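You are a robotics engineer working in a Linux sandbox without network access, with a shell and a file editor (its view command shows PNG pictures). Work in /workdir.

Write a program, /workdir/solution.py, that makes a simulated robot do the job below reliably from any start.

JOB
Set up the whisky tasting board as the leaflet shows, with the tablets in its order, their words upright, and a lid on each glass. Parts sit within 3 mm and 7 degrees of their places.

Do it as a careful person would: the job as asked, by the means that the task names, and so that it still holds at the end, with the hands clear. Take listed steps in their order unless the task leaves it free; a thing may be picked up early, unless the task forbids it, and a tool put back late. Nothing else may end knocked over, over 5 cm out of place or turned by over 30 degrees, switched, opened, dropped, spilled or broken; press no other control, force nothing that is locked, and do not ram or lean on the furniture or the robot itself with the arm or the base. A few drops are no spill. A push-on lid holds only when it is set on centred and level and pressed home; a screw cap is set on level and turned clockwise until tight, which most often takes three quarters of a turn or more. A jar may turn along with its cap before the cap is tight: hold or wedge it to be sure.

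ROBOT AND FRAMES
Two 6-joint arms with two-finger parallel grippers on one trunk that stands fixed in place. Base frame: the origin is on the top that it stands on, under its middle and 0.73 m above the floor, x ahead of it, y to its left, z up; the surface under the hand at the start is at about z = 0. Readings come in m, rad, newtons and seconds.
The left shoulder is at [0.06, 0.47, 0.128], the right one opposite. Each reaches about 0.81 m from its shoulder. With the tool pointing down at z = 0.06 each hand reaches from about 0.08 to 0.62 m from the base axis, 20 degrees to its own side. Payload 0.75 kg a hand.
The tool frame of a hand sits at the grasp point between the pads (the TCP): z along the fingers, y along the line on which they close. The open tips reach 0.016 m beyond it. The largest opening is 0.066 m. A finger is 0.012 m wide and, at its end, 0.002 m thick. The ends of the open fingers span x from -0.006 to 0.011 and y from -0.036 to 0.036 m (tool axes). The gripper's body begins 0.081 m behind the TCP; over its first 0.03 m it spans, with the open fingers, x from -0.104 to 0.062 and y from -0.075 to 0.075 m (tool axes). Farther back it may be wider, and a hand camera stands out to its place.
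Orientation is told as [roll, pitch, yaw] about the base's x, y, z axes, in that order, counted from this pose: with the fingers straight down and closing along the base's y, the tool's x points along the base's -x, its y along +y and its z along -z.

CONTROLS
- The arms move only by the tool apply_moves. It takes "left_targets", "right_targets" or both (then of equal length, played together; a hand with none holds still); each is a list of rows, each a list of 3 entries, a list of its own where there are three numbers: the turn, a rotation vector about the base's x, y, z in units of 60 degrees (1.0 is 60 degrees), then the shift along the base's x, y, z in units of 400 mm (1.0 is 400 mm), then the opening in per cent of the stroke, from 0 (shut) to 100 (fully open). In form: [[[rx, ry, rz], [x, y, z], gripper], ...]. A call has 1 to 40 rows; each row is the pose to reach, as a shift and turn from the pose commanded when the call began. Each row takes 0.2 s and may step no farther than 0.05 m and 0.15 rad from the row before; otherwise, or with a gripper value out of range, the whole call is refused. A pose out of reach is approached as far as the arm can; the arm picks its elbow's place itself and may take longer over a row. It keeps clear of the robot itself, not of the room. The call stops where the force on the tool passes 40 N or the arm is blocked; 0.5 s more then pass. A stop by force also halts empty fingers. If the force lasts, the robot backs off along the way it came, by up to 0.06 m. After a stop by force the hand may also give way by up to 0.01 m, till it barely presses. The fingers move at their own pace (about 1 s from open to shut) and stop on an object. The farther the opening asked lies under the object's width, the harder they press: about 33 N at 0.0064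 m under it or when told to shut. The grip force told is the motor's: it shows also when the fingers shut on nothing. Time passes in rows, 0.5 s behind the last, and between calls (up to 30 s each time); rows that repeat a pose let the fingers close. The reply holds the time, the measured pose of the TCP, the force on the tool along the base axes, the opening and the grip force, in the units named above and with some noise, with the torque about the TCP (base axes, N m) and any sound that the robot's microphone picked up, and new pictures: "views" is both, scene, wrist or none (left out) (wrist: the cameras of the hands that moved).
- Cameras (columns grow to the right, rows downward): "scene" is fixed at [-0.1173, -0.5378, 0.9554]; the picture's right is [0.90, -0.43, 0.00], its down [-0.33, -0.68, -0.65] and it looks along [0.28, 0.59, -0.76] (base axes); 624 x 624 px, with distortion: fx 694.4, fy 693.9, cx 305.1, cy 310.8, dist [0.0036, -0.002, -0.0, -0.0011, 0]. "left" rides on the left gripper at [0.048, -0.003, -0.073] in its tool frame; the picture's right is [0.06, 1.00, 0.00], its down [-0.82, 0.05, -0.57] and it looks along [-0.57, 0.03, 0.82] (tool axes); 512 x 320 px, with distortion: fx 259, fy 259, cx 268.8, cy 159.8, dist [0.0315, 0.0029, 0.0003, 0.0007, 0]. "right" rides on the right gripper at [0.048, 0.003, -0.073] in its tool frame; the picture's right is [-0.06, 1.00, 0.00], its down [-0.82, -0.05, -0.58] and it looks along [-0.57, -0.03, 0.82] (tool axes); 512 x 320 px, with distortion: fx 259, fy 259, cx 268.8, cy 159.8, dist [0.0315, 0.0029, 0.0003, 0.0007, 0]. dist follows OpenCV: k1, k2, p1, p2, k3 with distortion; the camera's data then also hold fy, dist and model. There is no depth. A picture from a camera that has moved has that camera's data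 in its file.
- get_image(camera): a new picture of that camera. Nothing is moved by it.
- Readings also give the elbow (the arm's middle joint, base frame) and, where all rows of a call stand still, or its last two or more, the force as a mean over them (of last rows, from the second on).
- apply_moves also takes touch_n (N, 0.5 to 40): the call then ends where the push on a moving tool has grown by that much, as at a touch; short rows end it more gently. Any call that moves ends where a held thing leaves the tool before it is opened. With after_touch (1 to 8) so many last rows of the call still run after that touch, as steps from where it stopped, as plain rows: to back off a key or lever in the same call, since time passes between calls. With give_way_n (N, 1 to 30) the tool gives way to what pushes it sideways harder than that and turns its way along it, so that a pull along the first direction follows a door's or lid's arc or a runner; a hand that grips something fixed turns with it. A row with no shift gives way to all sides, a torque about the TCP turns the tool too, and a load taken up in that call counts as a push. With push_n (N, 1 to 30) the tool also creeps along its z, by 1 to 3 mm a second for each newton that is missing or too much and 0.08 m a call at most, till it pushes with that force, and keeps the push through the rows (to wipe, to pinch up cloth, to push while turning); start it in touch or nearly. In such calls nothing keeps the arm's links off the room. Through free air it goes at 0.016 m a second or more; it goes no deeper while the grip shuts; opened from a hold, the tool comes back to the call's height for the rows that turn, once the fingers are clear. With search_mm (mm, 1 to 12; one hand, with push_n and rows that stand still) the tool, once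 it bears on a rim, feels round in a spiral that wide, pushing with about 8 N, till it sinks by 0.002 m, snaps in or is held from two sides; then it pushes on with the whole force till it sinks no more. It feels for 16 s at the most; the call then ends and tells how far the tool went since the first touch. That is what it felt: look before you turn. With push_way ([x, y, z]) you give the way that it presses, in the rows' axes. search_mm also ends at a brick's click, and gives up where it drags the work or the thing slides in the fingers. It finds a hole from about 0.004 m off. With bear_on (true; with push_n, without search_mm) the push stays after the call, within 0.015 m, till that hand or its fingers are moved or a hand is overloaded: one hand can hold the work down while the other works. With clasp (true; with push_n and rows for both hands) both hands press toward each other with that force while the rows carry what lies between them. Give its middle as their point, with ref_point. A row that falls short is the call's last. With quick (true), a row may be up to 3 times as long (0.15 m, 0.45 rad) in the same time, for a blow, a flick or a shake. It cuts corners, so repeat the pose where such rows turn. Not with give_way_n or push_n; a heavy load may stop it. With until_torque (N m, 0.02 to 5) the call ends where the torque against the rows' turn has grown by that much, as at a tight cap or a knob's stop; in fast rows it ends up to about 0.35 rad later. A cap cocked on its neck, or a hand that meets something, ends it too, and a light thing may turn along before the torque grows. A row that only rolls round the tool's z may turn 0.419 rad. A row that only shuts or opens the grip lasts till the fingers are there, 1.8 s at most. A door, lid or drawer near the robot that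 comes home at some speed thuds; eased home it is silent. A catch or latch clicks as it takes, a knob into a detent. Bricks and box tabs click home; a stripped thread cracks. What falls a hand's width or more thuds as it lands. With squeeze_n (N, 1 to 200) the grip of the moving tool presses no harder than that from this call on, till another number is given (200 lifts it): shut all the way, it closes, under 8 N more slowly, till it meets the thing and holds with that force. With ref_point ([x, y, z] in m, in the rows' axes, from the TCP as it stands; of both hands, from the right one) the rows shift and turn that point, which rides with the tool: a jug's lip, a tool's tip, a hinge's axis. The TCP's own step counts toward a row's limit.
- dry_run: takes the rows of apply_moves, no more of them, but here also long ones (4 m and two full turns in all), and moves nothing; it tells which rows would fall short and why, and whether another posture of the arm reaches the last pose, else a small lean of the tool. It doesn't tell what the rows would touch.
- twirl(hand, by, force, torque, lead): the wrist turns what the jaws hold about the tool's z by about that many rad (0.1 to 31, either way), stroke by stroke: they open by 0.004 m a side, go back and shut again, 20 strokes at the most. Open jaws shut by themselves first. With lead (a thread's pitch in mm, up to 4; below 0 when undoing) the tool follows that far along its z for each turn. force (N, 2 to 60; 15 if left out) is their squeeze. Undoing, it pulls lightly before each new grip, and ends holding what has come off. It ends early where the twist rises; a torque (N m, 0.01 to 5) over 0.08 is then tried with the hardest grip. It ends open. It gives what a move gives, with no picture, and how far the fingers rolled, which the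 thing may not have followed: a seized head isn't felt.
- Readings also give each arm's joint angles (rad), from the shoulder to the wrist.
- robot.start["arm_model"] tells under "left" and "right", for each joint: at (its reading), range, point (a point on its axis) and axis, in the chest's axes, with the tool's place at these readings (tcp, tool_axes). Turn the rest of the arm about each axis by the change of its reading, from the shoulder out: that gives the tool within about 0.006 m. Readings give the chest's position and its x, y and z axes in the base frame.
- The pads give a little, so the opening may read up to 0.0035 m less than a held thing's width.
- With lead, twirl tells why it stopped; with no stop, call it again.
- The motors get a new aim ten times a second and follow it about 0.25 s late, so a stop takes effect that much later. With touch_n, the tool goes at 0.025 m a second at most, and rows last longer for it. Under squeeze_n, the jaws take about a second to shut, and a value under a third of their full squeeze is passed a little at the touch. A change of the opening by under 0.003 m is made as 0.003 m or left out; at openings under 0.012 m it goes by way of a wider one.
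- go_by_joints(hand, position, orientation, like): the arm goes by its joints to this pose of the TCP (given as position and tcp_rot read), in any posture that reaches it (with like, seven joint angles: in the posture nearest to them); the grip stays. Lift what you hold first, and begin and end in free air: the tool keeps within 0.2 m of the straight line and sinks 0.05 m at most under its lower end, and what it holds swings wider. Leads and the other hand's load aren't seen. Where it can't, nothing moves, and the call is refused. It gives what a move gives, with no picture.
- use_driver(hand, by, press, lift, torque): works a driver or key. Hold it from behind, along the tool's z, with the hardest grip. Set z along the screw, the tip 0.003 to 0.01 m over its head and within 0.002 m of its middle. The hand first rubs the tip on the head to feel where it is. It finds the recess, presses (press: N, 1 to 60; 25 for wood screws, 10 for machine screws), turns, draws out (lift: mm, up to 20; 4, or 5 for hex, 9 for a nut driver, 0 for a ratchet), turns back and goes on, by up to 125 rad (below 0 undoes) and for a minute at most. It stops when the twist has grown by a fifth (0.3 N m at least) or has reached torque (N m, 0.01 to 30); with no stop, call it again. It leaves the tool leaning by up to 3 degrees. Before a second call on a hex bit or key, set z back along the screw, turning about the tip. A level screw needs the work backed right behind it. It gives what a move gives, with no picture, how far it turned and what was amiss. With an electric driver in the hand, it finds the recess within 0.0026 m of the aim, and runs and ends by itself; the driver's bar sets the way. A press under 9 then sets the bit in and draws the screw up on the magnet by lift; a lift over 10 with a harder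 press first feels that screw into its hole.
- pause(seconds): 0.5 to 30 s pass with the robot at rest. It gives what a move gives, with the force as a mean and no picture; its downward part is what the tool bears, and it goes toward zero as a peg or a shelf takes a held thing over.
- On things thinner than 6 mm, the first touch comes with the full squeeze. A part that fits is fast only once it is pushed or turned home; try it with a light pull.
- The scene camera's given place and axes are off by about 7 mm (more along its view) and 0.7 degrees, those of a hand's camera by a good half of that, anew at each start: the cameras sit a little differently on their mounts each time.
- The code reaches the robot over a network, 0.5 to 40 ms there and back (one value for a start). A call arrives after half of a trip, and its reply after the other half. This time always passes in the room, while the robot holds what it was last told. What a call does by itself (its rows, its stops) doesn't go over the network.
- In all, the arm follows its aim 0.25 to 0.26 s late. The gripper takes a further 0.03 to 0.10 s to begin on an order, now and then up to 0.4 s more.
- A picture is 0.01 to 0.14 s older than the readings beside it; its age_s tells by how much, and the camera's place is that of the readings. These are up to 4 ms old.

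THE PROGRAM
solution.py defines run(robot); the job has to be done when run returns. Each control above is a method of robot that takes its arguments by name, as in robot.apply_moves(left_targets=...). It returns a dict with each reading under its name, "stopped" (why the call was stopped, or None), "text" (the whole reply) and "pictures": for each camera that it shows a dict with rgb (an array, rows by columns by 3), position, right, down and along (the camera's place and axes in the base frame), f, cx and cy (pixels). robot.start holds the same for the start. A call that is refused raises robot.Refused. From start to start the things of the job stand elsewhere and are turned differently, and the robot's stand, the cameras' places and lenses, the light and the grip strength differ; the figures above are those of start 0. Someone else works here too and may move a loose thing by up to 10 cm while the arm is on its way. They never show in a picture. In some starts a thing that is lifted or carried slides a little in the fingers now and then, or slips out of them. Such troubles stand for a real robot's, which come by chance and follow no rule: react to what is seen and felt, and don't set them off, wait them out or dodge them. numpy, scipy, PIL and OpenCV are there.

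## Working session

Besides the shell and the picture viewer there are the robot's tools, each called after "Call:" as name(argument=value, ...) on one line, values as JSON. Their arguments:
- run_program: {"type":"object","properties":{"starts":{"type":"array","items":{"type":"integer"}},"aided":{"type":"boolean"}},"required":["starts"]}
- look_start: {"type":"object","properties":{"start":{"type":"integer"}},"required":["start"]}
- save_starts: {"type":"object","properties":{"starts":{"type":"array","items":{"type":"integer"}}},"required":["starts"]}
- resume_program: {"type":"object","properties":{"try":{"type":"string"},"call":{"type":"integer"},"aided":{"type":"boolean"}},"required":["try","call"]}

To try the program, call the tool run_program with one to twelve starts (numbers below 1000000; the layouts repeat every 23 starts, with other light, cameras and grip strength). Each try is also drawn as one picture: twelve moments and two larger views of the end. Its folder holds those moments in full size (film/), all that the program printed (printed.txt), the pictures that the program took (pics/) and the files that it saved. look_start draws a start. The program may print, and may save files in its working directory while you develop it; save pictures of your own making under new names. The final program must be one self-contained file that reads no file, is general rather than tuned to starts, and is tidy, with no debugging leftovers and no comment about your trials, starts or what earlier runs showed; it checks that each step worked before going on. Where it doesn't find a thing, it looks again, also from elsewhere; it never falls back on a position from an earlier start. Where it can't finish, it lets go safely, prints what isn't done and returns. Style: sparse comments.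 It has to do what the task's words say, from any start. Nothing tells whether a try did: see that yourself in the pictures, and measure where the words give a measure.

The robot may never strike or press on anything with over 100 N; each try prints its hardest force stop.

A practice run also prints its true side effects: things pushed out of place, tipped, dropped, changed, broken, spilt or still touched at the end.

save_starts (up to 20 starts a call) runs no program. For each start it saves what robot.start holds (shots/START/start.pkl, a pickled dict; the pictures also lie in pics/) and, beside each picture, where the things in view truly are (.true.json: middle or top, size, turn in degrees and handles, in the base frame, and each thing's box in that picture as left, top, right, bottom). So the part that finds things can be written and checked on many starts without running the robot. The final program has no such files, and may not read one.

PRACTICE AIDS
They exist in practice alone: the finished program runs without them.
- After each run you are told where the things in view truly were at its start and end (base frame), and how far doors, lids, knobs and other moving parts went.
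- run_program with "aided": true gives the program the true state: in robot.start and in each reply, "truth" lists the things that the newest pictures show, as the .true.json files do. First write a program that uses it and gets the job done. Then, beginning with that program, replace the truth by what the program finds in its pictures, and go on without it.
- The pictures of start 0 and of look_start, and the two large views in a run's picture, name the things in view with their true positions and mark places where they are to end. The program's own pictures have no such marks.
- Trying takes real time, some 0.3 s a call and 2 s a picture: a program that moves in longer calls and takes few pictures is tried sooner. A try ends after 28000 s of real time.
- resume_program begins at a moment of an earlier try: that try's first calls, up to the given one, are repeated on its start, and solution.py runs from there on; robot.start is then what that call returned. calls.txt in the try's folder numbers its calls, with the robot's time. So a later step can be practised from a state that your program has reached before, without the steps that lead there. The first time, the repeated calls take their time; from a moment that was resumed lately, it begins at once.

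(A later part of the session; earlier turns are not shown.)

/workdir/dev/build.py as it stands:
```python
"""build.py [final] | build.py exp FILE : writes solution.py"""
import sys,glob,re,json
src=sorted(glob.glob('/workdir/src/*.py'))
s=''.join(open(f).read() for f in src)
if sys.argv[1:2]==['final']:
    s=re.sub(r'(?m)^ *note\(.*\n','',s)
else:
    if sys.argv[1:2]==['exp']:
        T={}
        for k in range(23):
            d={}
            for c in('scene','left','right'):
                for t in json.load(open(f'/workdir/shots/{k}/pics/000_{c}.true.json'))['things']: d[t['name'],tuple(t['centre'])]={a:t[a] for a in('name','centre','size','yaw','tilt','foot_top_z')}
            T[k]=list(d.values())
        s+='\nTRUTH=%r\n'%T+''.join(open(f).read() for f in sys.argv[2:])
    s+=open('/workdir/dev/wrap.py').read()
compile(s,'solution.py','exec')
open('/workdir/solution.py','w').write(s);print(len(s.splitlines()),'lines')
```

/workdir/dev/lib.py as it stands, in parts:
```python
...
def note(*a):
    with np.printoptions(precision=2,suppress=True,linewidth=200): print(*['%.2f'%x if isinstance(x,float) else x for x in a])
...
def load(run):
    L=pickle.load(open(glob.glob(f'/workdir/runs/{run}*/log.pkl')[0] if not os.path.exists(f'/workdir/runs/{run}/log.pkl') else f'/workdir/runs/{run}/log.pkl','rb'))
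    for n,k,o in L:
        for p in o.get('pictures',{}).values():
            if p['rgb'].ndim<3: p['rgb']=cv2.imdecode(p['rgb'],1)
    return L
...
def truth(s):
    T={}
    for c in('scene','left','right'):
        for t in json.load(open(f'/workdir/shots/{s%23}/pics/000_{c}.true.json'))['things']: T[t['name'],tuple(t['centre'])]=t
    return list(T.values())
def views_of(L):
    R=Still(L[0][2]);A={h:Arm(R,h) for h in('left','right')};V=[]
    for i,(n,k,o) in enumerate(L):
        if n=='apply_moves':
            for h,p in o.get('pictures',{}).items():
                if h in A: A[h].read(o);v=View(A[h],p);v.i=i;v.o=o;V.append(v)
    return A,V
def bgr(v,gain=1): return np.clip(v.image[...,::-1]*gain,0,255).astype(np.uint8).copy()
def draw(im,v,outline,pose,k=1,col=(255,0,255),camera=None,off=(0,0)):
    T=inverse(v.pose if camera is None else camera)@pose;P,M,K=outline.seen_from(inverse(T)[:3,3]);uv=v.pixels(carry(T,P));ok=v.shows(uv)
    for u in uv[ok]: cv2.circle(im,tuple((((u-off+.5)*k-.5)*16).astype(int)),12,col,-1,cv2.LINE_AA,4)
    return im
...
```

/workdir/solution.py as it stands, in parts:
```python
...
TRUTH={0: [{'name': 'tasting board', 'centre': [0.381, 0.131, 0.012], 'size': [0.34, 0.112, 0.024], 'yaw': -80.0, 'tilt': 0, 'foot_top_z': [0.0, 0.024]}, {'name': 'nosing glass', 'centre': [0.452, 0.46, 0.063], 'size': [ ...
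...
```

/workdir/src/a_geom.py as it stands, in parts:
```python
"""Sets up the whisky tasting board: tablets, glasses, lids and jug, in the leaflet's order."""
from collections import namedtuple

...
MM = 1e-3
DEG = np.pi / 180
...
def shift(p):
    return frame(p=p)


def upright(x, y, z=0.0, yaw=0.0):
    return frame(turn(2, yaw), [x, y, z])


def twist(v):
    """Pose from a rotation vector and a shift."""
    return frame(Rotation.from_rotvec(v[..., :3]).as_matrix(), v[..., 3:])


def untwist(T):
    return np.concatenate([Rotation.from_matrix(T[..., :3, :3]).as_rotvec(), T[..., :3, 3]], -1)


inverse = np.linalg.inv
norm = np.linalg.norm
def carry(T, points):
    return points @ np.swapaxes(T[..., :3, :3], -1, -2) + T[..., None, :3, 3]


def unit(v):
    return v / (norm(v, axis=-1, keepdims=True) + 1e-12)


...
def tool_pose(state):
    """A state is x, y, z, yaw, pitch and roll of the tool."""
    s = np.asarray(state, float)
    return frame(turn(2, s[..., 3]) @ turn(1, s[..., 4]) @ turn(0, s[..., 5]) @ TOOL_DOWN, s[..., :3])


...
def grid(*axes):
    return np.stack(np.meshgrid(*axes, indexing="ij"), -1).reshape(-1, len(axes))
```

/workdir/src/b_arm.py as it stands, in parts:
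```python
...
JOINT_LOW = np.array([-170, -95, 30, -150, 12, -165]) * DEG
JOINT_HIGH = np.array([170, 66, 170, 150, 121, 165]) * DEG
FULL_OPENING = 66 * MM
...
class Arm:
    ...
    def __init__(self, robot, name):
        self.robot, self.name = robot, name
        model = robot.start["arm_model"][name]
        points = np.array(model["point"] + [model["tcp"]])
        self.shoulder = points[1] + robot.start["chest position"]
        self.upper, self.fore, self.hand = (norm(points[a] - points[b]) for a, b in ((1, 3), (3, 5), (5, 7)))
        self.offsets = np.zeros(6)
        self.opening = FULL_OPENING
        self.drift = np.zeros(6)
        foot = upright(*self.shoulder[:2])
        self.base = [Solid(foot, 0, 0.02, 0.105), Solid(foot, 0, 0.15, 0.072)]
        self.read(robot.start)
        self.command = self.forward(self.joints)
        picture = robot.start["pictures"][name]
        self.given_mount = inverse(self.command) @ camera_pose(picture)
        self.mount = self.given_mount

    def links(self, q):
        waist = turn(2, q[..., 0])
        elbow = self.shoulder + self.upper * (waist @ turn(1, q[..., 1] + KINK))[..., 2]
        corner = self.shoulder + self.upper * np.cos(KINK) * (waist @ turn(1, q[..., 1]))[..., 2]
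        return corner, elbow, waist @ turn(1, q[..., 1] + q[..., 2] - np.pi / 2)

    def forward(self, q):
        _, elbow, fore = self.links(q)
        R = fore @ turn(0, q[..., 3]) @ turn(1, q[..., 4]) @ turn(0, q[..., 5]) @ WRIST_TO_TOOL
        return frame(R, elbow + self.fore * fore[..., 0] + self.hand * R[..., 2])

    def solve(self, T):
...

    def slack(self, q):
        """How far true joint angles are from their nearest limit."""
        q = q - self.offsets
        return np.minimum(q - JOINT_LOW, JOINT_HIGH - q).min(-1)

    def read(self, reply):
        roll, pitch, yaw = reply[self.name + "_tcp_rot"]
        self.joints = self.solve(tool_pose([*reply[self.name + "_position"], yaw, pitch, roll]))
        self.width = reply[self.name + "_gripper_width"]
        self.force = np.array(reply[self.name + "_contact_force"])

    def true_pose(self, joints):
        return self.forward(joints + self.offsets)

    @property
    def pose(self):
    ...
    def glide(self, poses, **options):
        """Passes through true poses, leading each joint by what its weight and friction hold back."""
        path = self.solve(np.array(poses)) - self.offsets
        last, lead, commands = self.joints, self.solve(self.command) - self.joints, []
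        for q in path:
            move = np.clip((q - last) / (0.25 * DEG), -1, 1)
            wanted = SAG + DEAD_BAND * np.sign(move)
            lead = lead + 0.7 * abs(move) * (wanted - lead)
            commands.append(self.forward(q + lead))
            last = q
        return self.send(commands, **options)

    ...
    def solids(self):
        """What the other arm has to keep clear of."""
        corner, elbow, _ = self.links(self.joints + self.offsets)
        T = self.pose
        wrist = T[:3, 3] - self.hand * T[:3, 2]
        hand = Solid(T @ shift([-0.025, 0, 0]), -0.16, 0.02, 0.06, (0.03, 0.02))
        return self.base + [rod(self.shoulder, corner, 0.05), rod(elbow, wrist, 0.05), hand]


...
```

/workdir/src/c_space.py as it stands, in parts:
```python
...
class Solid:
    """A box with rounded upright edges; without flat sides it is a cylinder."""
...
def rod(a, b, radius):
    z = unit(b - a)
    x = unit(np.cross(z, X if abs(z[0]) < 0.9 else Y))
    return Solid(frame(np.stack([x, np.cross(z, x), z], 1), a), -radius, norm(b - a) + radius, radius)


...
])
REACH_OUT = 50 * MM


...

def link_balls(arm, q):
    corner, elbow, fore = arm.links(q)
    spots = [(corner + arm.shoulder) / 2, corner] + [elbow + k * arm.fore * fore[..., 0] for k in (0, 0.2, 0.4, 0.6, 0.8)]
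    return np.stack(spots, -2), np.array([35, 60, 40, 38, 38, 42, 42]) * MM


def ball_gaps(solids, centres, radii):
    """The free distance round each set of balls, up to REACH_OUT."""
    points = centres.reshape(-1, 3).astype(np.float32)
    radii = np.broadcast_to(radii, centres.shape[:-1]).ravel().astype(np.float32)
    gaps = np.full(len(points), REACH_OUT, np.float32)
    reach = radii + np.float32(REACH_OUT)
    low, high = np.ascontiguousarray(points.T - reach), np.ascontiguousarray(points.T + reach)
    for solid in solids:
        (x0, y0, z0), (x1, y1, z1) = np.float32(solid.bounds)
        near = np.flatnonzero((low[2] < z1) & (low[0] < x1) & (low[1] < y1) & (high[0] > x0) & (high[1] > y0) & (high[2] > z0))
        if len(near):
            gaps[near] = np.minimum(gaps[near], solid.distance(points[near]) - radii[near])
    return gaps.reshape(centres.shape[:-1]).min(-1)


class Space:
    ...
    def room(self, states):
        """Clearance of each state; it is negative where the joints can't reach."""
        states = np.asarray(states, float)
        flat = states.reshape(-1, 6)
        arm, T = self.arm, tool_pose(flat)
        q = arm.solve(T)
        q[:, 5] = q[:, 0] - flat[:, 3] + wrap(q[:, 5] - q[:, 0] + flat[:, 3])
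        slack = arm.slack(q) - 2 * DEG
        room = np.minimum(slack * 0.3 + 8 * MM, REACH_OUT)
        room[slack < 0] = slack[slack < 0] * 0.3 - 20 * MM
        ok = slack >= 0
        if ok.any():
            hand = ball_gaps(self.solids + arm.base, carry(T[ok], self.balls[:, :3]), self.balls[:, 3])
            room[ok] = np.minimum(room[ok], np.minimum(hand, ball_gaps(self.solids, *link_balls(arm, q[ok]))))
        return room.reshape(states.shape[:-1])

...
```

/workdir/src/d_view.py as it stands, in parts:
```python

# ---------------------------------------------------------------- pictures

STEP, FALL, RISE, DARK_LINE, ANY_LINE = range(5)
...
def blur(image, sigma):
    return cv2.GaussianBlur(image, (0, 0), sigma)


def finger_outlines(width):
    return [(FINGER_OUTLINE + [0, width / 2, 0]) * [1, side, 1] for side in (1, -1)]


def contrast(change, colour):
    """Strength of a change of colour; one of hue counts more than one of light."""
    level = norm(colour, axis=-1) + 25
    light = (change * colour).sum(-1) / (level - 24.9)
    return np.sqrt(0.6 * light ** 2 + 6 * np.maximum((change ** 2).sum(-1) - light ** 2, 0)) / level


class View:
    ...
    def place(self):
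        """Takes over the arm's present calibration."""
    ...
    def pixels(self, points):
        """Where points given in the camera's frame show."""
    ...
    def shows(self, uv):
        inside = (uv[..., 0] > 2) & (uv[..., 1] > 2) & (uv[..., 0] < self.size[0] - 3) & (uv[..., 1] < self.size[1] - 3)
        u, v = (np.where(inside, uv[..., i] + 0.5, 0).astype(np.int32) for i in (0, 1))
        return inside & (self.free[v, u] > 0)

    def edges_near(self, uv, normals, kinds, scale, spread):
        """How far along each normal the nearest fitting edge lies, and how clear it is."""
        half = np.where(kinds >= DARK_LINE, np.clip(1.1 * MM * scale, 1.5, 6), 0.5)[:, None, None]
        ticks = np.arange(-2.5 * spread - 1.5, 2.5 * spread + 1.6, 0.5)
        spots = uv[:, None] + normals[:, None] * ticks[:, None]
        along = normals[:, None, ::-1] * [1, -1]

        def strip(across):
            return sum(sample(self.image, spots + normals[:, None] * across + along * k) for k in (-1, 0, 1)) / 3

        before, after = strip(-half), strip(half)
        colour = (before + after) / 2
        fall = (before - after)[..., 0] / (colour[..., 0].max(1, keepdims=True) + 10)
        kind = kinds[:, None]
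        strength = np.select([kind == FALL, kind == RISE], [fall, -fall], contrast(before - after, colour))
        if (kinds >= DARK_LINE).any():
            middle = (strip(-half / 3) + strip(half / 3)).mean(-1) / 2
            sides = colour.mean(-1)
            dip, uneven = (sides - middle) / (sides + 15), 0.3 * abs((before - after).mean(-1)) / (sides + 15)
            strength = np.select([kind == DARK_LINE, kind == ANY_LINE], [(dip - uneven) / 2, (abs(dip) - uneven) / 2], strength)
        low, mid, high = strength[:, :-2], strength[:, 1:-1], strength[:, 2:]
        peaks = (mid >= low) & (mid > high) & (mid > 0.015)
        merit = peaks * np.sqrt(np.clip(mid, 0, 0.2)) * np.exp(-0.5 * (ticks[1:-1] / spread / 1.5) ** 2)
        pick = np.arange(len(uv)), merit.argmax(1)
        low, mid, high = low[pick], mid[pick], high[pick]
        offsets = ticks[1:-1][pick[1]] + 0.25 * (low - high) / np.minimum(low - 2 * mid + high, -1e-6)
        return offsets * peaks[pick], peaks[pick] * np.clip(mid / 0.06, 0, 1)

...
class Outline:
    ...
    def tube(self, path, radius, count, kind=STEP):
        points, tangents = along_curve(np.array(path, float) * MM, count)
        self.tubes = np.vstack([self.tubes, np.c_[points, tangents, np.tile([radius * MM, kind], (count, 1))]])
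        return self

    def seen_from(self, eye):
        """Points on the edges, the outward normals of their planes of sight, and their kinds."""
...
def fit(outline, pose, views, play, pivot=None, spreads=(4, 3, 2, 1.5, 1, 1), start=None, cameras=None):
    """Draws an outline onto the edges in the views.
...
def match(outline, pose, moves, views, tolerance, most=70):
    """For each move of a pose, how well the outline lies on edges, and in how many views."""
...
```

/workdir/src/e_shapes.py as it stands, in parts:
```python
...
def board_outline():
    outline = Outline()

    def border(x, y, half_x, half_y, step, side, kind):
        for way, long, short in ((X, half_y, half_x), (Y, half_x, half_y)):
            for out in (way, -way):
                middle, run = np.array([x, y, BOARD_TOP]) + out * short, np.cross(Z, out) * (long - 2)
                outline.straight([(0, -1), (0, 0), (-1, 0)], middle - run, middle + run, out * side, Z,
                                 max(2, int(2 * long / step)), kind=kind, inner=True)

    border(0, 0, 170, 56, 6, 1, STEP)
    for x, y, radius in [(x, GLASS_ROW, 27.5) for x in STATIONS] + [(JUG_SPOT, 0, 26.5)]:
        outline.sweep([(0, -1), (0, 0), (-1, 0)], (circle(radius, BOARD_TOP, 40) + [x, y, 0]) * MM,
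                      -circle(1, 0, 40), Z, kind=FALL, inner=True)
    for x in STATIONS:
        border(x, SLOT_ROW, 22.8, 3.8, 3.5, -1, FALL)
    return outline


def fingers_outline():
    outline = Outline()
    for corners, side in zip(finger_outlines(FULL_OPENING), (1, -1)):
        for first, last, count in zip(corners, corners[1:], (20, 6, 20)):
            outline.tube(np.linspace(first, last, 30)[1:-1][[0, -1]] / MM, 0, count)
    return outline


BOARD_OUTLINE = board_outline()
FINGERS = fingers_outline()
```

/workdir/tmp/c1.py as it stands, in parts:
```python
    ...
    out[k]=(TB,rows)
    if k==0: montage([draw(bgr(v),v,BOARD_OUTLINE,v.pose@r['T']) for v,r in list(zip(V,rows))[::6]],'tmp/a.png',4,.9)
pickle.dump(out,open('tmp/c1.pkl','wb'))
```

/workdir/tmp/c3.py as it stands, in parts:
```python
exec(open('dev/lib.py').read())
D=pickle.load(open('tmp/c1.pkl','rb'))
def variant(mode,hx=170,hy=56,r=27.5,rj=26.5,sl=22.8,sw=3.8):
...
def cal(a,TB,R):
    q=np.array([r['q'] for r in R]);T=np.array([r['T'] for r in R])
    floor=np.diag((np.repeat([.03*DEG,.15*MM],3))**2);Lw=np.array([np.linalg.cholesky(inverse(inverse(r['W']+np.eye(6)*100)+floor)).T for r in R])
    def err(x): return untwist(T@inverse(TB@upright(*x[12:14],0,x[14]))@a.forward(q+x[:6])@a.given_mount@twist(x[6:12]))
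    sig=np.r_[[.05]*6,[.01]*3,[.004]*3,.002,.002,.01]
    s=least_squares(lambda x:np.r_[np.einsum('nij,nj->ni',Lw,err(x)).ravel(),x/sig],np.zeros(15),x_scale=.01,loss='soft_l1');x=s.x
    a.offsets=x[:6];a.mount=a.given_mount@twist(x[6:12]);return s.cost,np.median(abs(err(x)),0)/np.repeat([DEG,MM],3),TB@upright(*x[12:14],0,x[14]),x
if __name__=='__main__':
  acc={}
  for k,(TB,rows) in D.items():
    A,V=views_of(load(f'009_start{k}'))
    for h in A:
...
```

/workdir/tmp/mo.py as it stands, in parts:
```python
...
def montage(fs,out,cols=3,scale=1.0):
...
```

```bash
cd /workdir && python3 - <<'EOF'
s=open('src/d_view.py').read()
s=s.replace("""        colour = (before + after) / 2
        fall = (before - after)[..., 0] / (colour[..., 0].max(1, keepdims=True) + 10)
        kind = kinds[:, None]
        strength = np.select([kind == FALL, kind == RISE], [fall, -fall], contrast(before - after, colour))
""","""        colour = (before + after).mean(1, keepdims=True) / 2
        fall = (before - after)[..., 0] / (colour[..., 0] + 15)
        kind = kinds[:, None]
        strength = np.select([kind == FALL, kind == RISE], [fall, -fall], contrast(before - after, colour))
""").replace("""            sides = colour.mean(-1)
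            dip, uneven = (sides - middle) / (sides + 15), 0.3 * abs((before - after).mean(-1)) / (sides + 15)
""","""            level = colour.mean(-1) + 15
            dip, uneven = ((before + after).mean(-1) / 2 - middle) / level, 0.3 * abs((before - after).mean(-1)) / level
""")
open('src/d_view.py','w').write(s)
EOF
cat > tmp/c4.py <<'EOF'
exec(open('tmp/c3.py').read().split("if __name__")[0])
def cal(a,TB,R,use):
    q=np.array([r['q'] for r in R]);T=np.array([r['T'] for r in R]);base=a.shoulder.copy();L0=a.upper,a.fore
    floor=np.diag((np.repeat([.03*DEG,.15*MM],3))**2);Lw=np.array([np.linalg.cholesky(inverse(inverse(r['W']+np.eye(6)*100)+floor)).T for r in R])
    def cam(x,q):
        a.upper,a.fore=L0[0]+x[18],L0[1]+x[19]
        C=shift(base)@twist(np.r_[x[16:18],0,x[12:15]])@shift(-base)@a.forward(q+x[:6])@a.given_mount@twist(x[6:12]);a.upper,a.fore=L0;return C
    def err(x): return untwist(T@inverse(TB@upright(0,0,0,x[15]))@cam(x,q))
    sig=np.r_[[.05]*6,[.01]*3,[.004]*3,.005,.005,.005 if 'z' in use else 1e-6,.005,[.02 if 'tilt' in use else 1e-6]*2,[.005 if 'len' in use else 1e-6]*2]
    s=least_squares(lambda x:np.r_[np.einsum('nij,nj->ni',Lw,err(x*sig)).ravel(),x],np.zeros(20),loss='soft_l1');x=s.x*sig
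    return s.cost,np.median(abs(err(x)),0)/np.repeat([DEG,MM],3),TB@upright(0,0,0,x[15]),x,lambda q:cam(x,q)
O=variant('fall')
for gamma in(1,2.2):
  acc={}
  for k,(TB,rows) in D.items():
    A,V=views_of(load(f'009_start{k}'))
    for h in A:
        a=A[h];vs=[v for v in V if v.arm is a];_,_,B,_,cam=cal(a,TB,[r for r in rows if r['h']==h and r['s']>.8],'z');R=[]
        for v in vs:
            v.image=blur(((v.o['pictures'][h]['rgb']/255.)**gamma*255).astype(np.float32),.7)
            v.pose=cam(v.joints);f=fit(O,B,[v],(2,2,2,8,8,8),pivot=v.pose,spreads=(1.5,1,1));R.append(dict(q=v.joints,T=inverse(v.pose)@f.pose,W=f.weight))
        for use in('','z tilt','z len','z') if gamma==1 else ('z',):
            c,e,B,x,cam=cal(a,TB,R,use);print(gamma,k,h,use.ljust(8),'%4.0f'%c,e,x[:6]/DEG,x[9:15]/MM,x[15:18]/DEG,x[18:]/MM)
        for v in vs:
            v.pose=cam(v.joints);T=inverse(v.pose)@B;eye=inverse(T)[:3,3];P,M,K=O.seen_from(eye);S=carry(T,P);F=M@T[:3,:3].T;uv=v.pixels(S);ok=v.shows(uv)&(S[:,2]>.02)
            off,cl=v.edges_near(uv,unit(F[:,:2]),K,259/S[:,2],1);wall=((P-eye)*O.creases[:,6:9]).sum(1)<0
            sens=259/S[:,2]/norm(F[:,:2],axis=1)*(M*O.creases[:,6:9]).sum(1)*MM
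            for i in np.flatnonzero(ok&(cl>.5)&(abs(off)<1.5)):
                g='border' if abs(P[i,0])>.169 or abs(P[i,1])>.055 else 'slot' if P[i,1]<-.033 else 'jug' if P[i,0]>.08 else 'recess'
                if g in('border','slot'): g+='x' if abs(O.creases[i,6])>.5 else 'y'
                acc.setdefault((g,bool(wall[i])),[]).append((sens[i],off[i]))
  for g,d in sorted(acc.items()):
    d=np.array(d);print(g,len(d),'mm,px',np.linalg.lstsq(np.c_[d[:,0],np.ones(len(d))],d[:,1],rcond=None)[0],'med %.2f sd %.2f'%(np.median(d[:,1]),d[:,1].std()))
EOF
python3 tmp/c4.py
```

```text
1 0 left            86 [0.14 0.11 0.06 0.52 0.69 0.47] [-0.24  0.05 -0.21  1.1   1.37 -3.72] [-3.36  0.38  6.25  3.42 -0.75 -0.  ] [0.04 0.   0.  ] [0. 0.]
1 0 left z tilt     82 [0.13 0.11 0.06 0.48 0.69 0.45] [-0.25 -0.09 -0.2   1.09  1.38 -3.72] [-3.38  0.3   6.22  3.55 -0.83 -0.15] [0.04 0.1  0.06] [0. 0.]
1 0 left z len      82 [0.14 0.1  0.07 0.54 0.68 0.48] [-0.25  0.   -0.18  1.1   1.39 -3.72] [-3.38  0.42  6.35  3.3  -0.5  -0.42] [0.05 0.   0.  ] [0.37 0.39]
1 0 left z          85 [0.14 0.1  0.06 0.48 0.72 0.47] [-0.25  0.03 -0.21  1.1   1.39 -3.72] [-3.36  0.45  6.12  3.52 -0.8  -0.35] [0.04 0.   0.  ] [0. 0.]
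1 0 right           296 [0.29 0.22 0.14 1.37 1.92 0.87] [ 0.23  0.43 -0.1  -0.69 -2.24  5.1 ] [ 0.09  3.59  3.82 -6.54  0.42  0.  ] [ 0.16 -0.   -0.  ] [ 0. -0.]
1 0 right z tilt     69 [0.07 0.08 0.06 0.43 0.48 0.32] [ 0.28  0.57  0.11 -0.36 -2.49  5.33] [-0.12  3.34  5.19 -6.06 -0.8   0.49] [ 0.13 -0.12 -0.9 ] [0. 0.]
1 0 right z len     276 [0.41 0.22 0.22 1.49 1.72 0.77] [ 0.24  0.66 -0.07 -0.63 -2.35  5.17] [ 0.01  3.05  4.34 -6.62 -0.5   3.07] [ 0.14 -0.   -0.  ] [0.76 0.06]
1 0 right z         278 [0.4  0.23 0.22 1.54 1.78 0.89] [ 0.26  0.65 -0.06 -0.63 -2.36  5.18] [-0.01  3.16  4.24 -6.18 -0.11  3.39] [ 0.14 -0.   -0.  ] [0. 0.]
1 18 left            83 [0.13 0.1  0.06 0.32 0.63 0.28] [-0.69  0.01  0.18  0.91 -2.24  1.58] [ 0.95  2.76  1.19 -3.69  0.67  0.  ] [-0.04  0.    0.  ] [ 0. -0.]
1 18 left z tilt     62 [0.09 0.06 0.05 0.43 0.48 0.17] [-0.7  -0.02  0.2   0.92 -2.31  1.58] [ 0.92  2.33  1.75 -3.74  0.86  1.94] [-0.04  0.08  0.18] [0. 0.]
1 18 left z len      67 [0.1  0.09 0.05 0.37 0.6  0.21] [-0.7   0.09  0.21  0.9  -2.31  1.57] [ 0.95  2.41  1.82 -3.99  1.1   1.25] [-0.04  0.    0.  ] [0.34 0.2 ]
1 18 left z          69 [0.11 0.1  0.06 0.34 0.59 0.23] [-0.7   0.1   0.2   0.91 -2.31  1.57] [ 0.94  2.48  1.65 -3.84  0.87  1.35] [-0.04  0.    0.  ] [0. 0.]
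1 18 right            72 [0.09 0.07 0.08 0.52 0.55 0.36] [ 0.13  0.31 -0.29 -0.93 -1.83  0.56] [  1.17   0.8    3.09 -10.04   1.23   0.  ] [ 0.22 -0.   -0.  ] [0. 0.]
1 18 right z tilt     56 [0.06 0.06 0.06 0.44 0.41 0.32] [ 0.14  0.37 -0.28 -0.9  -1.92  0.6 ] [  1.13   0.32   3.51 -10.1    0.86   2.17] [ 0.21 -0.1   0.01] [0. 0.]
1 18 right z len      55 [0.06 0.06 0.05 0.46 0.39 0.24] [ 0.13  0.49 -0.28 -0.91 -1.92  0.6 ] [  1.14   0.32   3.59 -10.46   0.51   1.99] [ 0.2 -0.  -0. ] [0.62 0.11]
1 18 right z          57 [0.06 0.06 0.05 0.41 0.42 0.32] [ 0.14  0.49 -0.29 -0.92 -1.92  0.6 ] [  1.15   0.38   3.48 -10.1    0.82   2.23] [ 0.21 -0.   -0.  ] [0. 0.]
1 11 left           114 [0.15 0.11 0.09 0.5  0.91 0.36] [ 0.72 -0.39 -0.06 -1.75 -1.99 -0.94] [-3.08  1.13  2.03 -8.01  0.7  -0.  ] [-0.09 -0.    0.  ] [-0.  0.]
1 11 left z tilt     69 [0.12 0.08 0.05 0.32 0.73 0.38] [ 0.7  -0.37 -0.07 -1.72 -1.95 -0.95] [-3.08  1.31  1.53 -7.46  0.62  0.01] [-0.08 -0.14  0.26] [-0. -0.]
1 11 left z len     102 [0.18 0.09 0.07 0.53 0.75 0.34] [ 0.7  -0.45 -0.11 -1.75 -1.93 -0.95] [-3.06  1.46  1.43 -7.62  0.42 -1.34] [-0.09 -0.    0.  ] [-0.16 -0.35]
1 11 left z         104 [0.18 0.09 0.08 0.52 0.81 0.33] [ 0.7  -0.47 -0.09 -1.75 -1.92 -0.94] [-3.08  1.39  1.61 -7.82  0.59 -1.29] [-0.09 -0.    0.  ] [-0. -0.]
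1 11 right           196 [0.26 0.21 0.15 1.18 1.16 0.39] [ 1.24  0.72 -0.52 -4.25 -0.19  1.83] [-3.36 -1.26  3.04 -1.73  4.34  0.  ] [ 0.11 -0.   -0.  ] [0. 0.]
1 11 right z tilt     64 [0.08 0.09 0.05 0.54 0.47 0.32] [ 1.27  0.45 -0.47 -4.07 -0.28  1.93] [-3.39 -2.01  3.92 -1.65  3.59  0.55] [ 0.1  -0.5  -0.47] [0. 0.]
1 11 right z len     171 [0.27 0.24 0.19 1.5  1.27 0.5 ] [ 1.25  0.94 -0.55 -4.23 -0.26  1.85] [-3.5  -1.91  3.67 -2.28  2.8   2.06] [ 0.11 -0.   -0.  ] [1.1  0.54]
1 11 right z         179 [0.28 0.24 0.18 1.4  1.16 0.5 ] [ 1.25  0.94 -0.54 -4.23 -0.28  1.86] [-3.45 -1.82  3.45 -1.69  3.79  2.56] [ 0.1 -0.  -0. ] [0. 0.]
('borderx', False) 2902 mm,px [-0.21  0.3 ] med 0.14 sd 0.45
('borderx', True) 620 mm,px [-0.11  0.05] med -0.08 sd 0.41
('bordery', False) 9094 mm,px [-0.18  0.11] med -0.02 sd 0.40
('bordery', True) 5357 mm,px [-0.09 -0.08] med -0.15 sd 0.42
('jug', False) 1821 mm,px [-0.29  0.28] med 0.02 sd 0.43
('jug', True) 2417 mm,px [-0.12  0.19] med 0.09 sd 0.38
('recess', False) 6928 mm,px [-0.01 -0.06] med -0.06 sd 0.43
('recess', True) 10117 mm,px [-0.18  0.21] med 0.04 sd 0.39
('slotx', False) 853 mm,px [-0.24  0.19] med -0.03 sd 0.42
('slotx', True) 945 mm,px [-0.34  0.1 ] med -0.16 sd 0.46
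('sloty', False) 5815 mm,px [-0.39  0.49] med 0.13 sd 0.39
('sloty', True) 6153 mm,px [ 0.14 -0.13] med 0.00 sd 0.40
2.2 0 left z         124 [0.2  0.15 0.09 0.92 0.99 0.67] [-0.25  0.09 -0.24  1.1   1.37 -3.73] [-3.38  0.42  5.97  3.46 -0.59 -0.  ] [0.05 0.   0.  ] [0. 0.]
2.2 0 right z         305 [0.41 0.25 0.24 1.71 1.99 1.17] [ 0.24  0.66 -0.08 -0.66 -2.36  5.17] [-0.03  3.12  4.12 -6.5  -0.08  3.26] [ 0.15 -0.   -0.  ] [0. 0.]
2.2 18 left z         102 [0.13 0.13 0.06 0.67 0.66 0.34] [-0.7   0.14  0.15  0.91 -2.31  1.57] [ 0.91  2.41  1.52 -3.94  1.07  1.4 ] [-0.04  0.    0.  ] [0. 0.]
2.2 18 right z          79 [0.1  0.07 0.07 0.46 0.65 0.53] [ 0.13  0.44 -0.29 -0.94 -1.92  0.59] [  1.19   0.36   3.38 -10.39   0.77   1.86] [ 0.21 -0.   -0.  ] [0. 0.]
2.2 11 left z         141 [0.18 0.16 0.09 1.14 0.76 0.67] [ 0.69 -0.4  -0.15 -1.75 -1.93 -0.97] [-3.18  1.4   1.34 -7.87  1.01 -1.01] [-0.08 -0.    0.  ] [0. 0.]
2.2 11 right z         205 [0.32 0.24 0.19 1.32 1.64 0.52] [ 1.25  0.97 -0.55 -4.24 -0.29  1.87] [-3.42 -1.92  3.35 -1.78  3.68  3.02] [ 0.1 -0.  -0. ] [0. 0.]
('borderx', False) 2912 mm,px [-0.09  0.1 ] med 0.02 sd 0.46
('borderx', True) 621 mm,px [ 0.16 -0.29] med -0.14 sd 0.42
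('bordery', False) 9073 mm,px [-0.19 -0.03] med -0.17 sd 0.40
('bordery', True) 5343 mm,px [-0.06 -0.26] med -0.34 sd 0.41
('jug', False) 2006 mm,px [-0.28  0.19] med -0.04 sd 0.45
('jug', True) 2430 mm,px [-0.13  0.03] med -0.07 sd 0.41
('recess', False) 7792 mm,px [-0.06 -0.11] med -0.14 sd 0.47
('recess', True) 10132 mm,px [-0.27  0.1 ] med -0.13 sd 0.42
('slotx', False) 847 mm,px [-0.39  0.09] med -0.27 sd 0.46
('slotx', True) 933 mm,px [-0.54  0.  ] med -0.44 sd 0.47
('sloty', False) 5778 mm,px [-0.46  0.31] med -0.10 sd 0.41
('sloty', True) 6157 mm,px [ 0.06 -0.32] med -0.26 sd 0.40
```

```bash
cd /workdir
python3 - <<'EOF'
s=open('src/b_arm.py').read()
s=s.replace("        self.offsets = np.zeros(6)\n","        self.seat, self.offsets = np.eye(4), np.zeros(6)\n").replace("        self.drift = np.zeros(6)\n","")
s=s.replace('''    def slack(self, q):
        """How far true joint angles are from their nearest limit."""
        q = q - self.offsets
        return np.minimum(q - JOINT_LOW, JOINT_HIGH - q).min(-1)

''','')
s=s.replace('''        return self.forward(joints + self.offsets)

''','''        return self.seat @ self.forward(joints + self.offsets)

    def joints_for(self, T):
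        return self.solve(inverse(self.seat) @ T) - self.offsets

    def true_links(self, joints):
        """The shoulder, the back corner of the upper arm, the elbow and the wrist."""
        corner, elbow, fore = self.links(joints + self.offsets)
        spots = np.broadcast_arrays(self.shoulder, corner, elbow, elbow + self.fore * fore[..., 0])
        return carry(self.seat, np.stack(spots, -2))

''')
s=s.replace("path = self.solve(np.array(poses)) - self.offsets","path = self.joints_for(np.array(poses))")
s=s.replace('''        corner, elbow, _ = self.links(self.joints + self.offsets)
        T = self.pose
        wrist = T[:3, 3] - self.hand * T[:3, 2]
        hand = Solid(T @ shift''','''        shoulder, corner, elbow, wrist = self.true_links(self.joints)
        hand = Solid(self.pose @ shift''').replace("rod(self.shoulder, corner","rod(shoulder, corner")
open('src/b_arm.py','w').write(s)
s=open('src/c_space.py').read()
a=s.index("def link_balls");b=s.index("def ball_gaps")
s=s[:a]+s[b:]
s=s.replace("REACH_OUT = 50 * MM\n","""LINK_SHARES = np.array([[0.5, 0.5, 0, 0], [0, 1, 0, 0]] + [[0, 0, 1 - k, k] for k in (0, 0.2, 0.4, 0.6, 0.8)])
LINK_RADII = np.array([35, 60, 40, 38, 38, 42, 42]) * MM
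REACH_OUT = 50 * MM
""")
s=s.replace("q = arm.solve(T)\n","q = arm.joints_for(T)\n").replace("slack = arm.slack(q) - 2 * DEG","slack = np.minimum(q - JOINT_LOW, JOINT_HIGH - q).min(-1) - 2 * DEG")
s=s.replace("""            room[ok] = np.minimum(room[ok], np.minimum(hand, ball_gaps(self.solids, *link_balls(arm, q[ok]))))
""","""            links = ball_gaps(self.solids, LINK_SHARES @ arm.true_links(q[ok]), LINK_RADII)
            room[ok] = np.minimum(room[ok], np.minimum(hand, links))
""")
open('src/c_space.py','w').write(s)
s=open('src/e_shapes.py').read()
s=s.replace("def border(x, y, half_x, half_y, step, side, kind):","def border(x, y, half_x, half_y, step, side):").replace("kind=kind, inner=True","kind=FALL, inner=True").replace("6, 1, STEP)","6, 1)").replace("3.5, -1, FALL)","3.5, -1)")
open('src/e_shapes.py','w').write(s)
EOF
cat > src/f_calib.py <<'EOF'


# ---------------------------------------------------------------- calibration

# Joint offsets, camera mount and seat of an arm: how far each may be off.
ARM_PLAY = np.r_[[3 * DEG] * 6, [0.5 * DEG] * 3, [4 * MM] * 3, [0.6 * DEG] * 2, 1e-6, 6 * MM, 6 * MM, 2 * MM]
MODEL_NOISE = np.diag(np.repeat([0.03 * DEG, 0.15 * MM], 3) ** 2)

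Sighting = namedtuple("Sighting", "arm joints seen root")


def sighting(view, found):
    """Where a fit about the camera puts a thing in the camera's frame, and how surely."""
    root = np.linalg.cholesky(inverse(inverse(found.weight + 100 * np.eye(6)) + MODEL_NOISE)).T
    return Sighting(view.arm, view.joints, inverse(view.pose) @ found.pose, root)


def sight_board(view, guesses, roughly):
    """Fits the board in one view. Roughly placed cameras are first turned till the outline matches."""
    fits = []
    for guess in guesses:
        if roughly:
            angles = np.arange(-8, 8.1) * DEG
            turns = grid(angles, angles, np.arange(-6, 7, 2) * DEG, [0], [0], [0])
            moves = view.pose @ twist(turns) @ inverse(view.pose)
            guess = moves[match(BOARD_OUTLINE, guess, moves, [view], 2, 120)[0].argmax()] @ guess
        spreads = (5, 4, 3, 2, 1.5, 1, 1) if roughly else (3, 2, 1.5, 1, 1)
        fits.append(fit(BOARD_OUTLINE, guess, [view], (4, 4, 4, 15, 15, 15), view.pose, spreads))
    best = max(range(len(fits)), key=lambda i: fits[i].support * fits[i].count)
    found = fits[best]
    return (best, sighting(view, found)) if found.support > 0.75 and found.count > 120 else (None, None)


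def sight_fingers(views):
    """Fits the open fingers in the mean of several views, in which all else blurs away."""
    view = copy.copy(views[0])
    view.image = np.mean([v.image for v in views], 0)
    view.free, view.maps = np.ones_like(view.free), {}
    outline = fingers_outline(np.mean([v.width for v in views]))
    offsets = np.arange(-10, 10.1) * MM
    moves = view.tool @ shift(grid(offsets, offsets, offsets[::2])) @ inverse(view.tool)
    guess = moves[match(outline, view.tool, moves, [view], 2)[0].argmax()] @ view.tool
    found = fit(outline, guess, [view], (0.7, 0.7, 0.7, 5, 5, 5), view.pose, (5, 4, 3, 2, 1.5, 1, 1))
    note("fingers", view.arm.name, found.support, found.count)
    return sighting(view, found) if found.support > 0.7 else None


def calibrate(arms, board, sightings, fingers):
    """Finds the arms' errors from sightings of the board; returns the board's pose and each sighting's misfit."""
    groups = [[s for s in sightings if s.arm is arm] for arm in arms]
    tables = [[np.array(column) for column in list(zip(*group))[1:]] for group in groups]

    def adopt(x):
        for arm, errors in zip(arms, x[3:].reshape(len(arms), -1) * ARM_PLAY):
            arm.offsets, arm.mount = errors[:6], arm.given_mount @ twist(errors[6:12])
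            arm.seat = shift(arm.shoulder) @ twist(errors[12:]) @ shift(-arm.shoulder)
        return board @ upright(0.01 * x[0], 0.01 * x[1], 0, 0.03 * x[2])

    def misfits(x):
        back, parts = inverse(adopt(x)), [np.zeros((0, 6))]
        for arm, table in zip(arms, tables):
            if table:
                joints, seen, roots = table
                parts.append(np.einsum("nij,nj->ni", roots, untwist(seen @ back @ arm.true_pose(joints) @ arm.mount)))
        return np.vstack(parts)

    def residuals(x):
        misfit = misfits(x)
        size = norm(misfit, axis=1, keepdims=True) + 1e-9
        tips = [0.5 * s.root @ untwist(s.seen @ s.arm.mount) for s in fingers if s]
        return np.concatenate([(misfit * np.sqrt(6 * (np.hypot(size, 3) - 3)) / size).ravel(), *tips, x[3:]])

    x = least_squares(residuals, np.zeros(3 + len(arms) * len(ARM_PLAY)), max_nfev=40).x
    sizes = dict(zip(map(id, sum(groups, [])), norm(misfits(x), axis=1)))
    return adopt(x), np.array([sizes[id(s)] for s in sightings])
EOF
sed -i 's/^from collections import namedtuple/import copy\nfrom collections import namedtuple/' src/a_geom.py
python3 - <<'EOF'
s=open('src/e_shapes.py').read()
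s=s.replace("def fingers_outline():","def fingers_outline(width):").replace("finger_outlines(FULL_OPENING)","finger_outlines(width)").replace("FINGERS = fingers_outline()\n","")
s=s.replace("""        for first, last, count in zip(corners, corners[1:], (20, 6, 20)):
            outline.tube(np.linspace(first, last, 30)[1:-1][[0, -1]] / MM, 0, count)
""","""        for ends, count in zip(([0, 1], [1, 2], [2, 3]), (24, 6, 24)):
            outline.tube(corners[ends] / MM, 0, count)
""").replace("for corners, side in zip(finger_outlines(width), (1, -1)):","for corners in finger_outlines(width):")
open('src/e_shapes.py','w').write(s)
EOF
cat > tmp/c5.py <<'EOF'
exec(open('dev/lib.py').read())
ims=[]
for k in(0,18,11):
    A,V=views_of(load(f'009_start{k}'));arms=list(A.values());B=[t for t in truth(k) if t['name']=='tasting board'][0];TB=upright(*B['centre'][:2],0,B['yaw']*DEG)
    S=[sight_board(v,[TB],True)[1] for v in V]
    for v in V: v.maps={}
    F=[sight_fingers([v for v in V if v.arm is a][:12]) for a in arms];S=[s for s in S if s];t=time.time()
    calibrate(arms,TB,S,[]);m0=[a.mount for a in arms]
    B,m=calibrate(arms,TB,S,F);print(k,len(S),time.time()-t,np.percentile(m,[50,90,100]),(B-TB)[:2,3]/MM)
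    for a,f,mm in zip(arms,F,m0): print('  mount change by fingers',(a.mount-mm)[:3,3]/MM,'finger misfit',norm(f.root@untwist(f.seen@a.mount)))
    for a in arms:
        v=[v for v in V if v.arm is a][3];v.place();v.free[:]=1;ims.append(draw(bgr(v,1.5),v,fingers_outline(v.width),v.tool))
    full={a:copy.copy(a) for a in arms}
    hi=[s for a in arms for s in [s for s in S if s.arm is a and a.true_pose(s.joints)[2,3]>.2][::2]]
    B2,m=calibrate(arms,B,hi,F)
    for a,P in zip(arms,([[.1,.3,.03],[.45,.48,.09],[.35,.15,.05],[.2,.05,.02]],[[.12,-.12,.02],[.42,-.12,.09],[.37,.02,.06]])):
        T=tool_pose([[*p,a.name=='left' and -.6 or .9,-.1,0] for p in P]);q=full[a].joints_for(T)
        print('  ',a.name,len([s for s in hi if s.arm is a]),(untwist(inverse(T)@B@inverse(B2)@a.true_pose(q))/np.repeat([DEG,MM],3)).round(2).tolist())
montage(ims,'tmp/a.png',3,1.1)
EOF
python3 tmp/c5.py
```

```text
fingers left 1.00 86
fingers right 1.00 89
0 69 0.35192322731018066 [2.37 3.13 3.73] [0.23 3.98]
  mount change by fingers [-0.02 -0.21 -0.12] finger misfit 3.6359070429608917
  mount change by fingers [ 0.   -0.05 -0.17] finger misfit 4.9853911152782215
   left 9 [[-0.08, 0.06, -0.04, 0.16, 0.57, 0.06], [0.05, 0.03, -0.06, 0.31, -0.31, -0.01], [-0.02, 0.07, -0.05, 0.25, 0.35, 0.05], [-0.06, 0.07, -0.04, 0.03, 0.61, 0.14]]
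   right 9 [[0.08, -0.08, -0.02, 0.16, -0.11, 0.74], [0.11, -0.06, -0.01, 0.0, 0.3, 0.25], [0.1, -0.07, -0.0, -0.13, 0.24, 0.27]]
fingers left 1.00 92
fingers right 1.00 88
18 72 0.3185727596282959 [1.99 2.7  3.85] [6.97 1.25]
  mount change by fingers [-0.   -0.14 -0.05] finger misfit 2.547785839578419
  mount change by fingers [ 0.01 -0.16 -0.12] finger misfit 4.348159564164978
   left 9 [[0.01, 0.0, 0.0, 0.16, 0.12, -0.18], [0.03, 0.01, -0.01, 0.01, -0.13, 0.07], [0.01, 0.01, -0.0, 0.17, -0.09, -0.07], [0.01, 0.0, 0.0, 0.22, -0.01, -0.12]]
   right 7 [[0.04, -0.03, -0.06, 0.06, 0.36, 0.17], [0.03, -0.0, -0.04, 0.06, 0.22, 0.29], [0.04, -0.01, -0.03, 0.19, 0.32, 0.32]]
fingers left 1.00 90
fingers right 1.00 87
11 72 0.3402438163757324 [2.14 2.97 3.85] [ 6.01 -4.06]
  mount change by fingers [ 0.    0.03 -0.03] finger misfit 2.1838074216296692
  mount change by fingers [-0.02 -0.16 -0.12] finger misfit 4.596399426817032
   left 10 [[-0.04, -0.1, 0.03, -0.2, 0.02, 0.75], [-0.05, -0.08, 0.03, -0.1, -0.06, 0.16], [-0.05, -0.1, 0.03, -0.18, -0.02, 0.17], [-0.04, -0.1, 0.03, -0.22, -0.01, 0.35]]
   right 9 [[0.07, -0.07, 0.0, -0.35, -0.05, 0.62], [0.05, -0.04, 0.02, -0.32, 0.09, 0.25], [0.06, -0.05, 0.02, -0.28, 0.11, 0.18]]
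```

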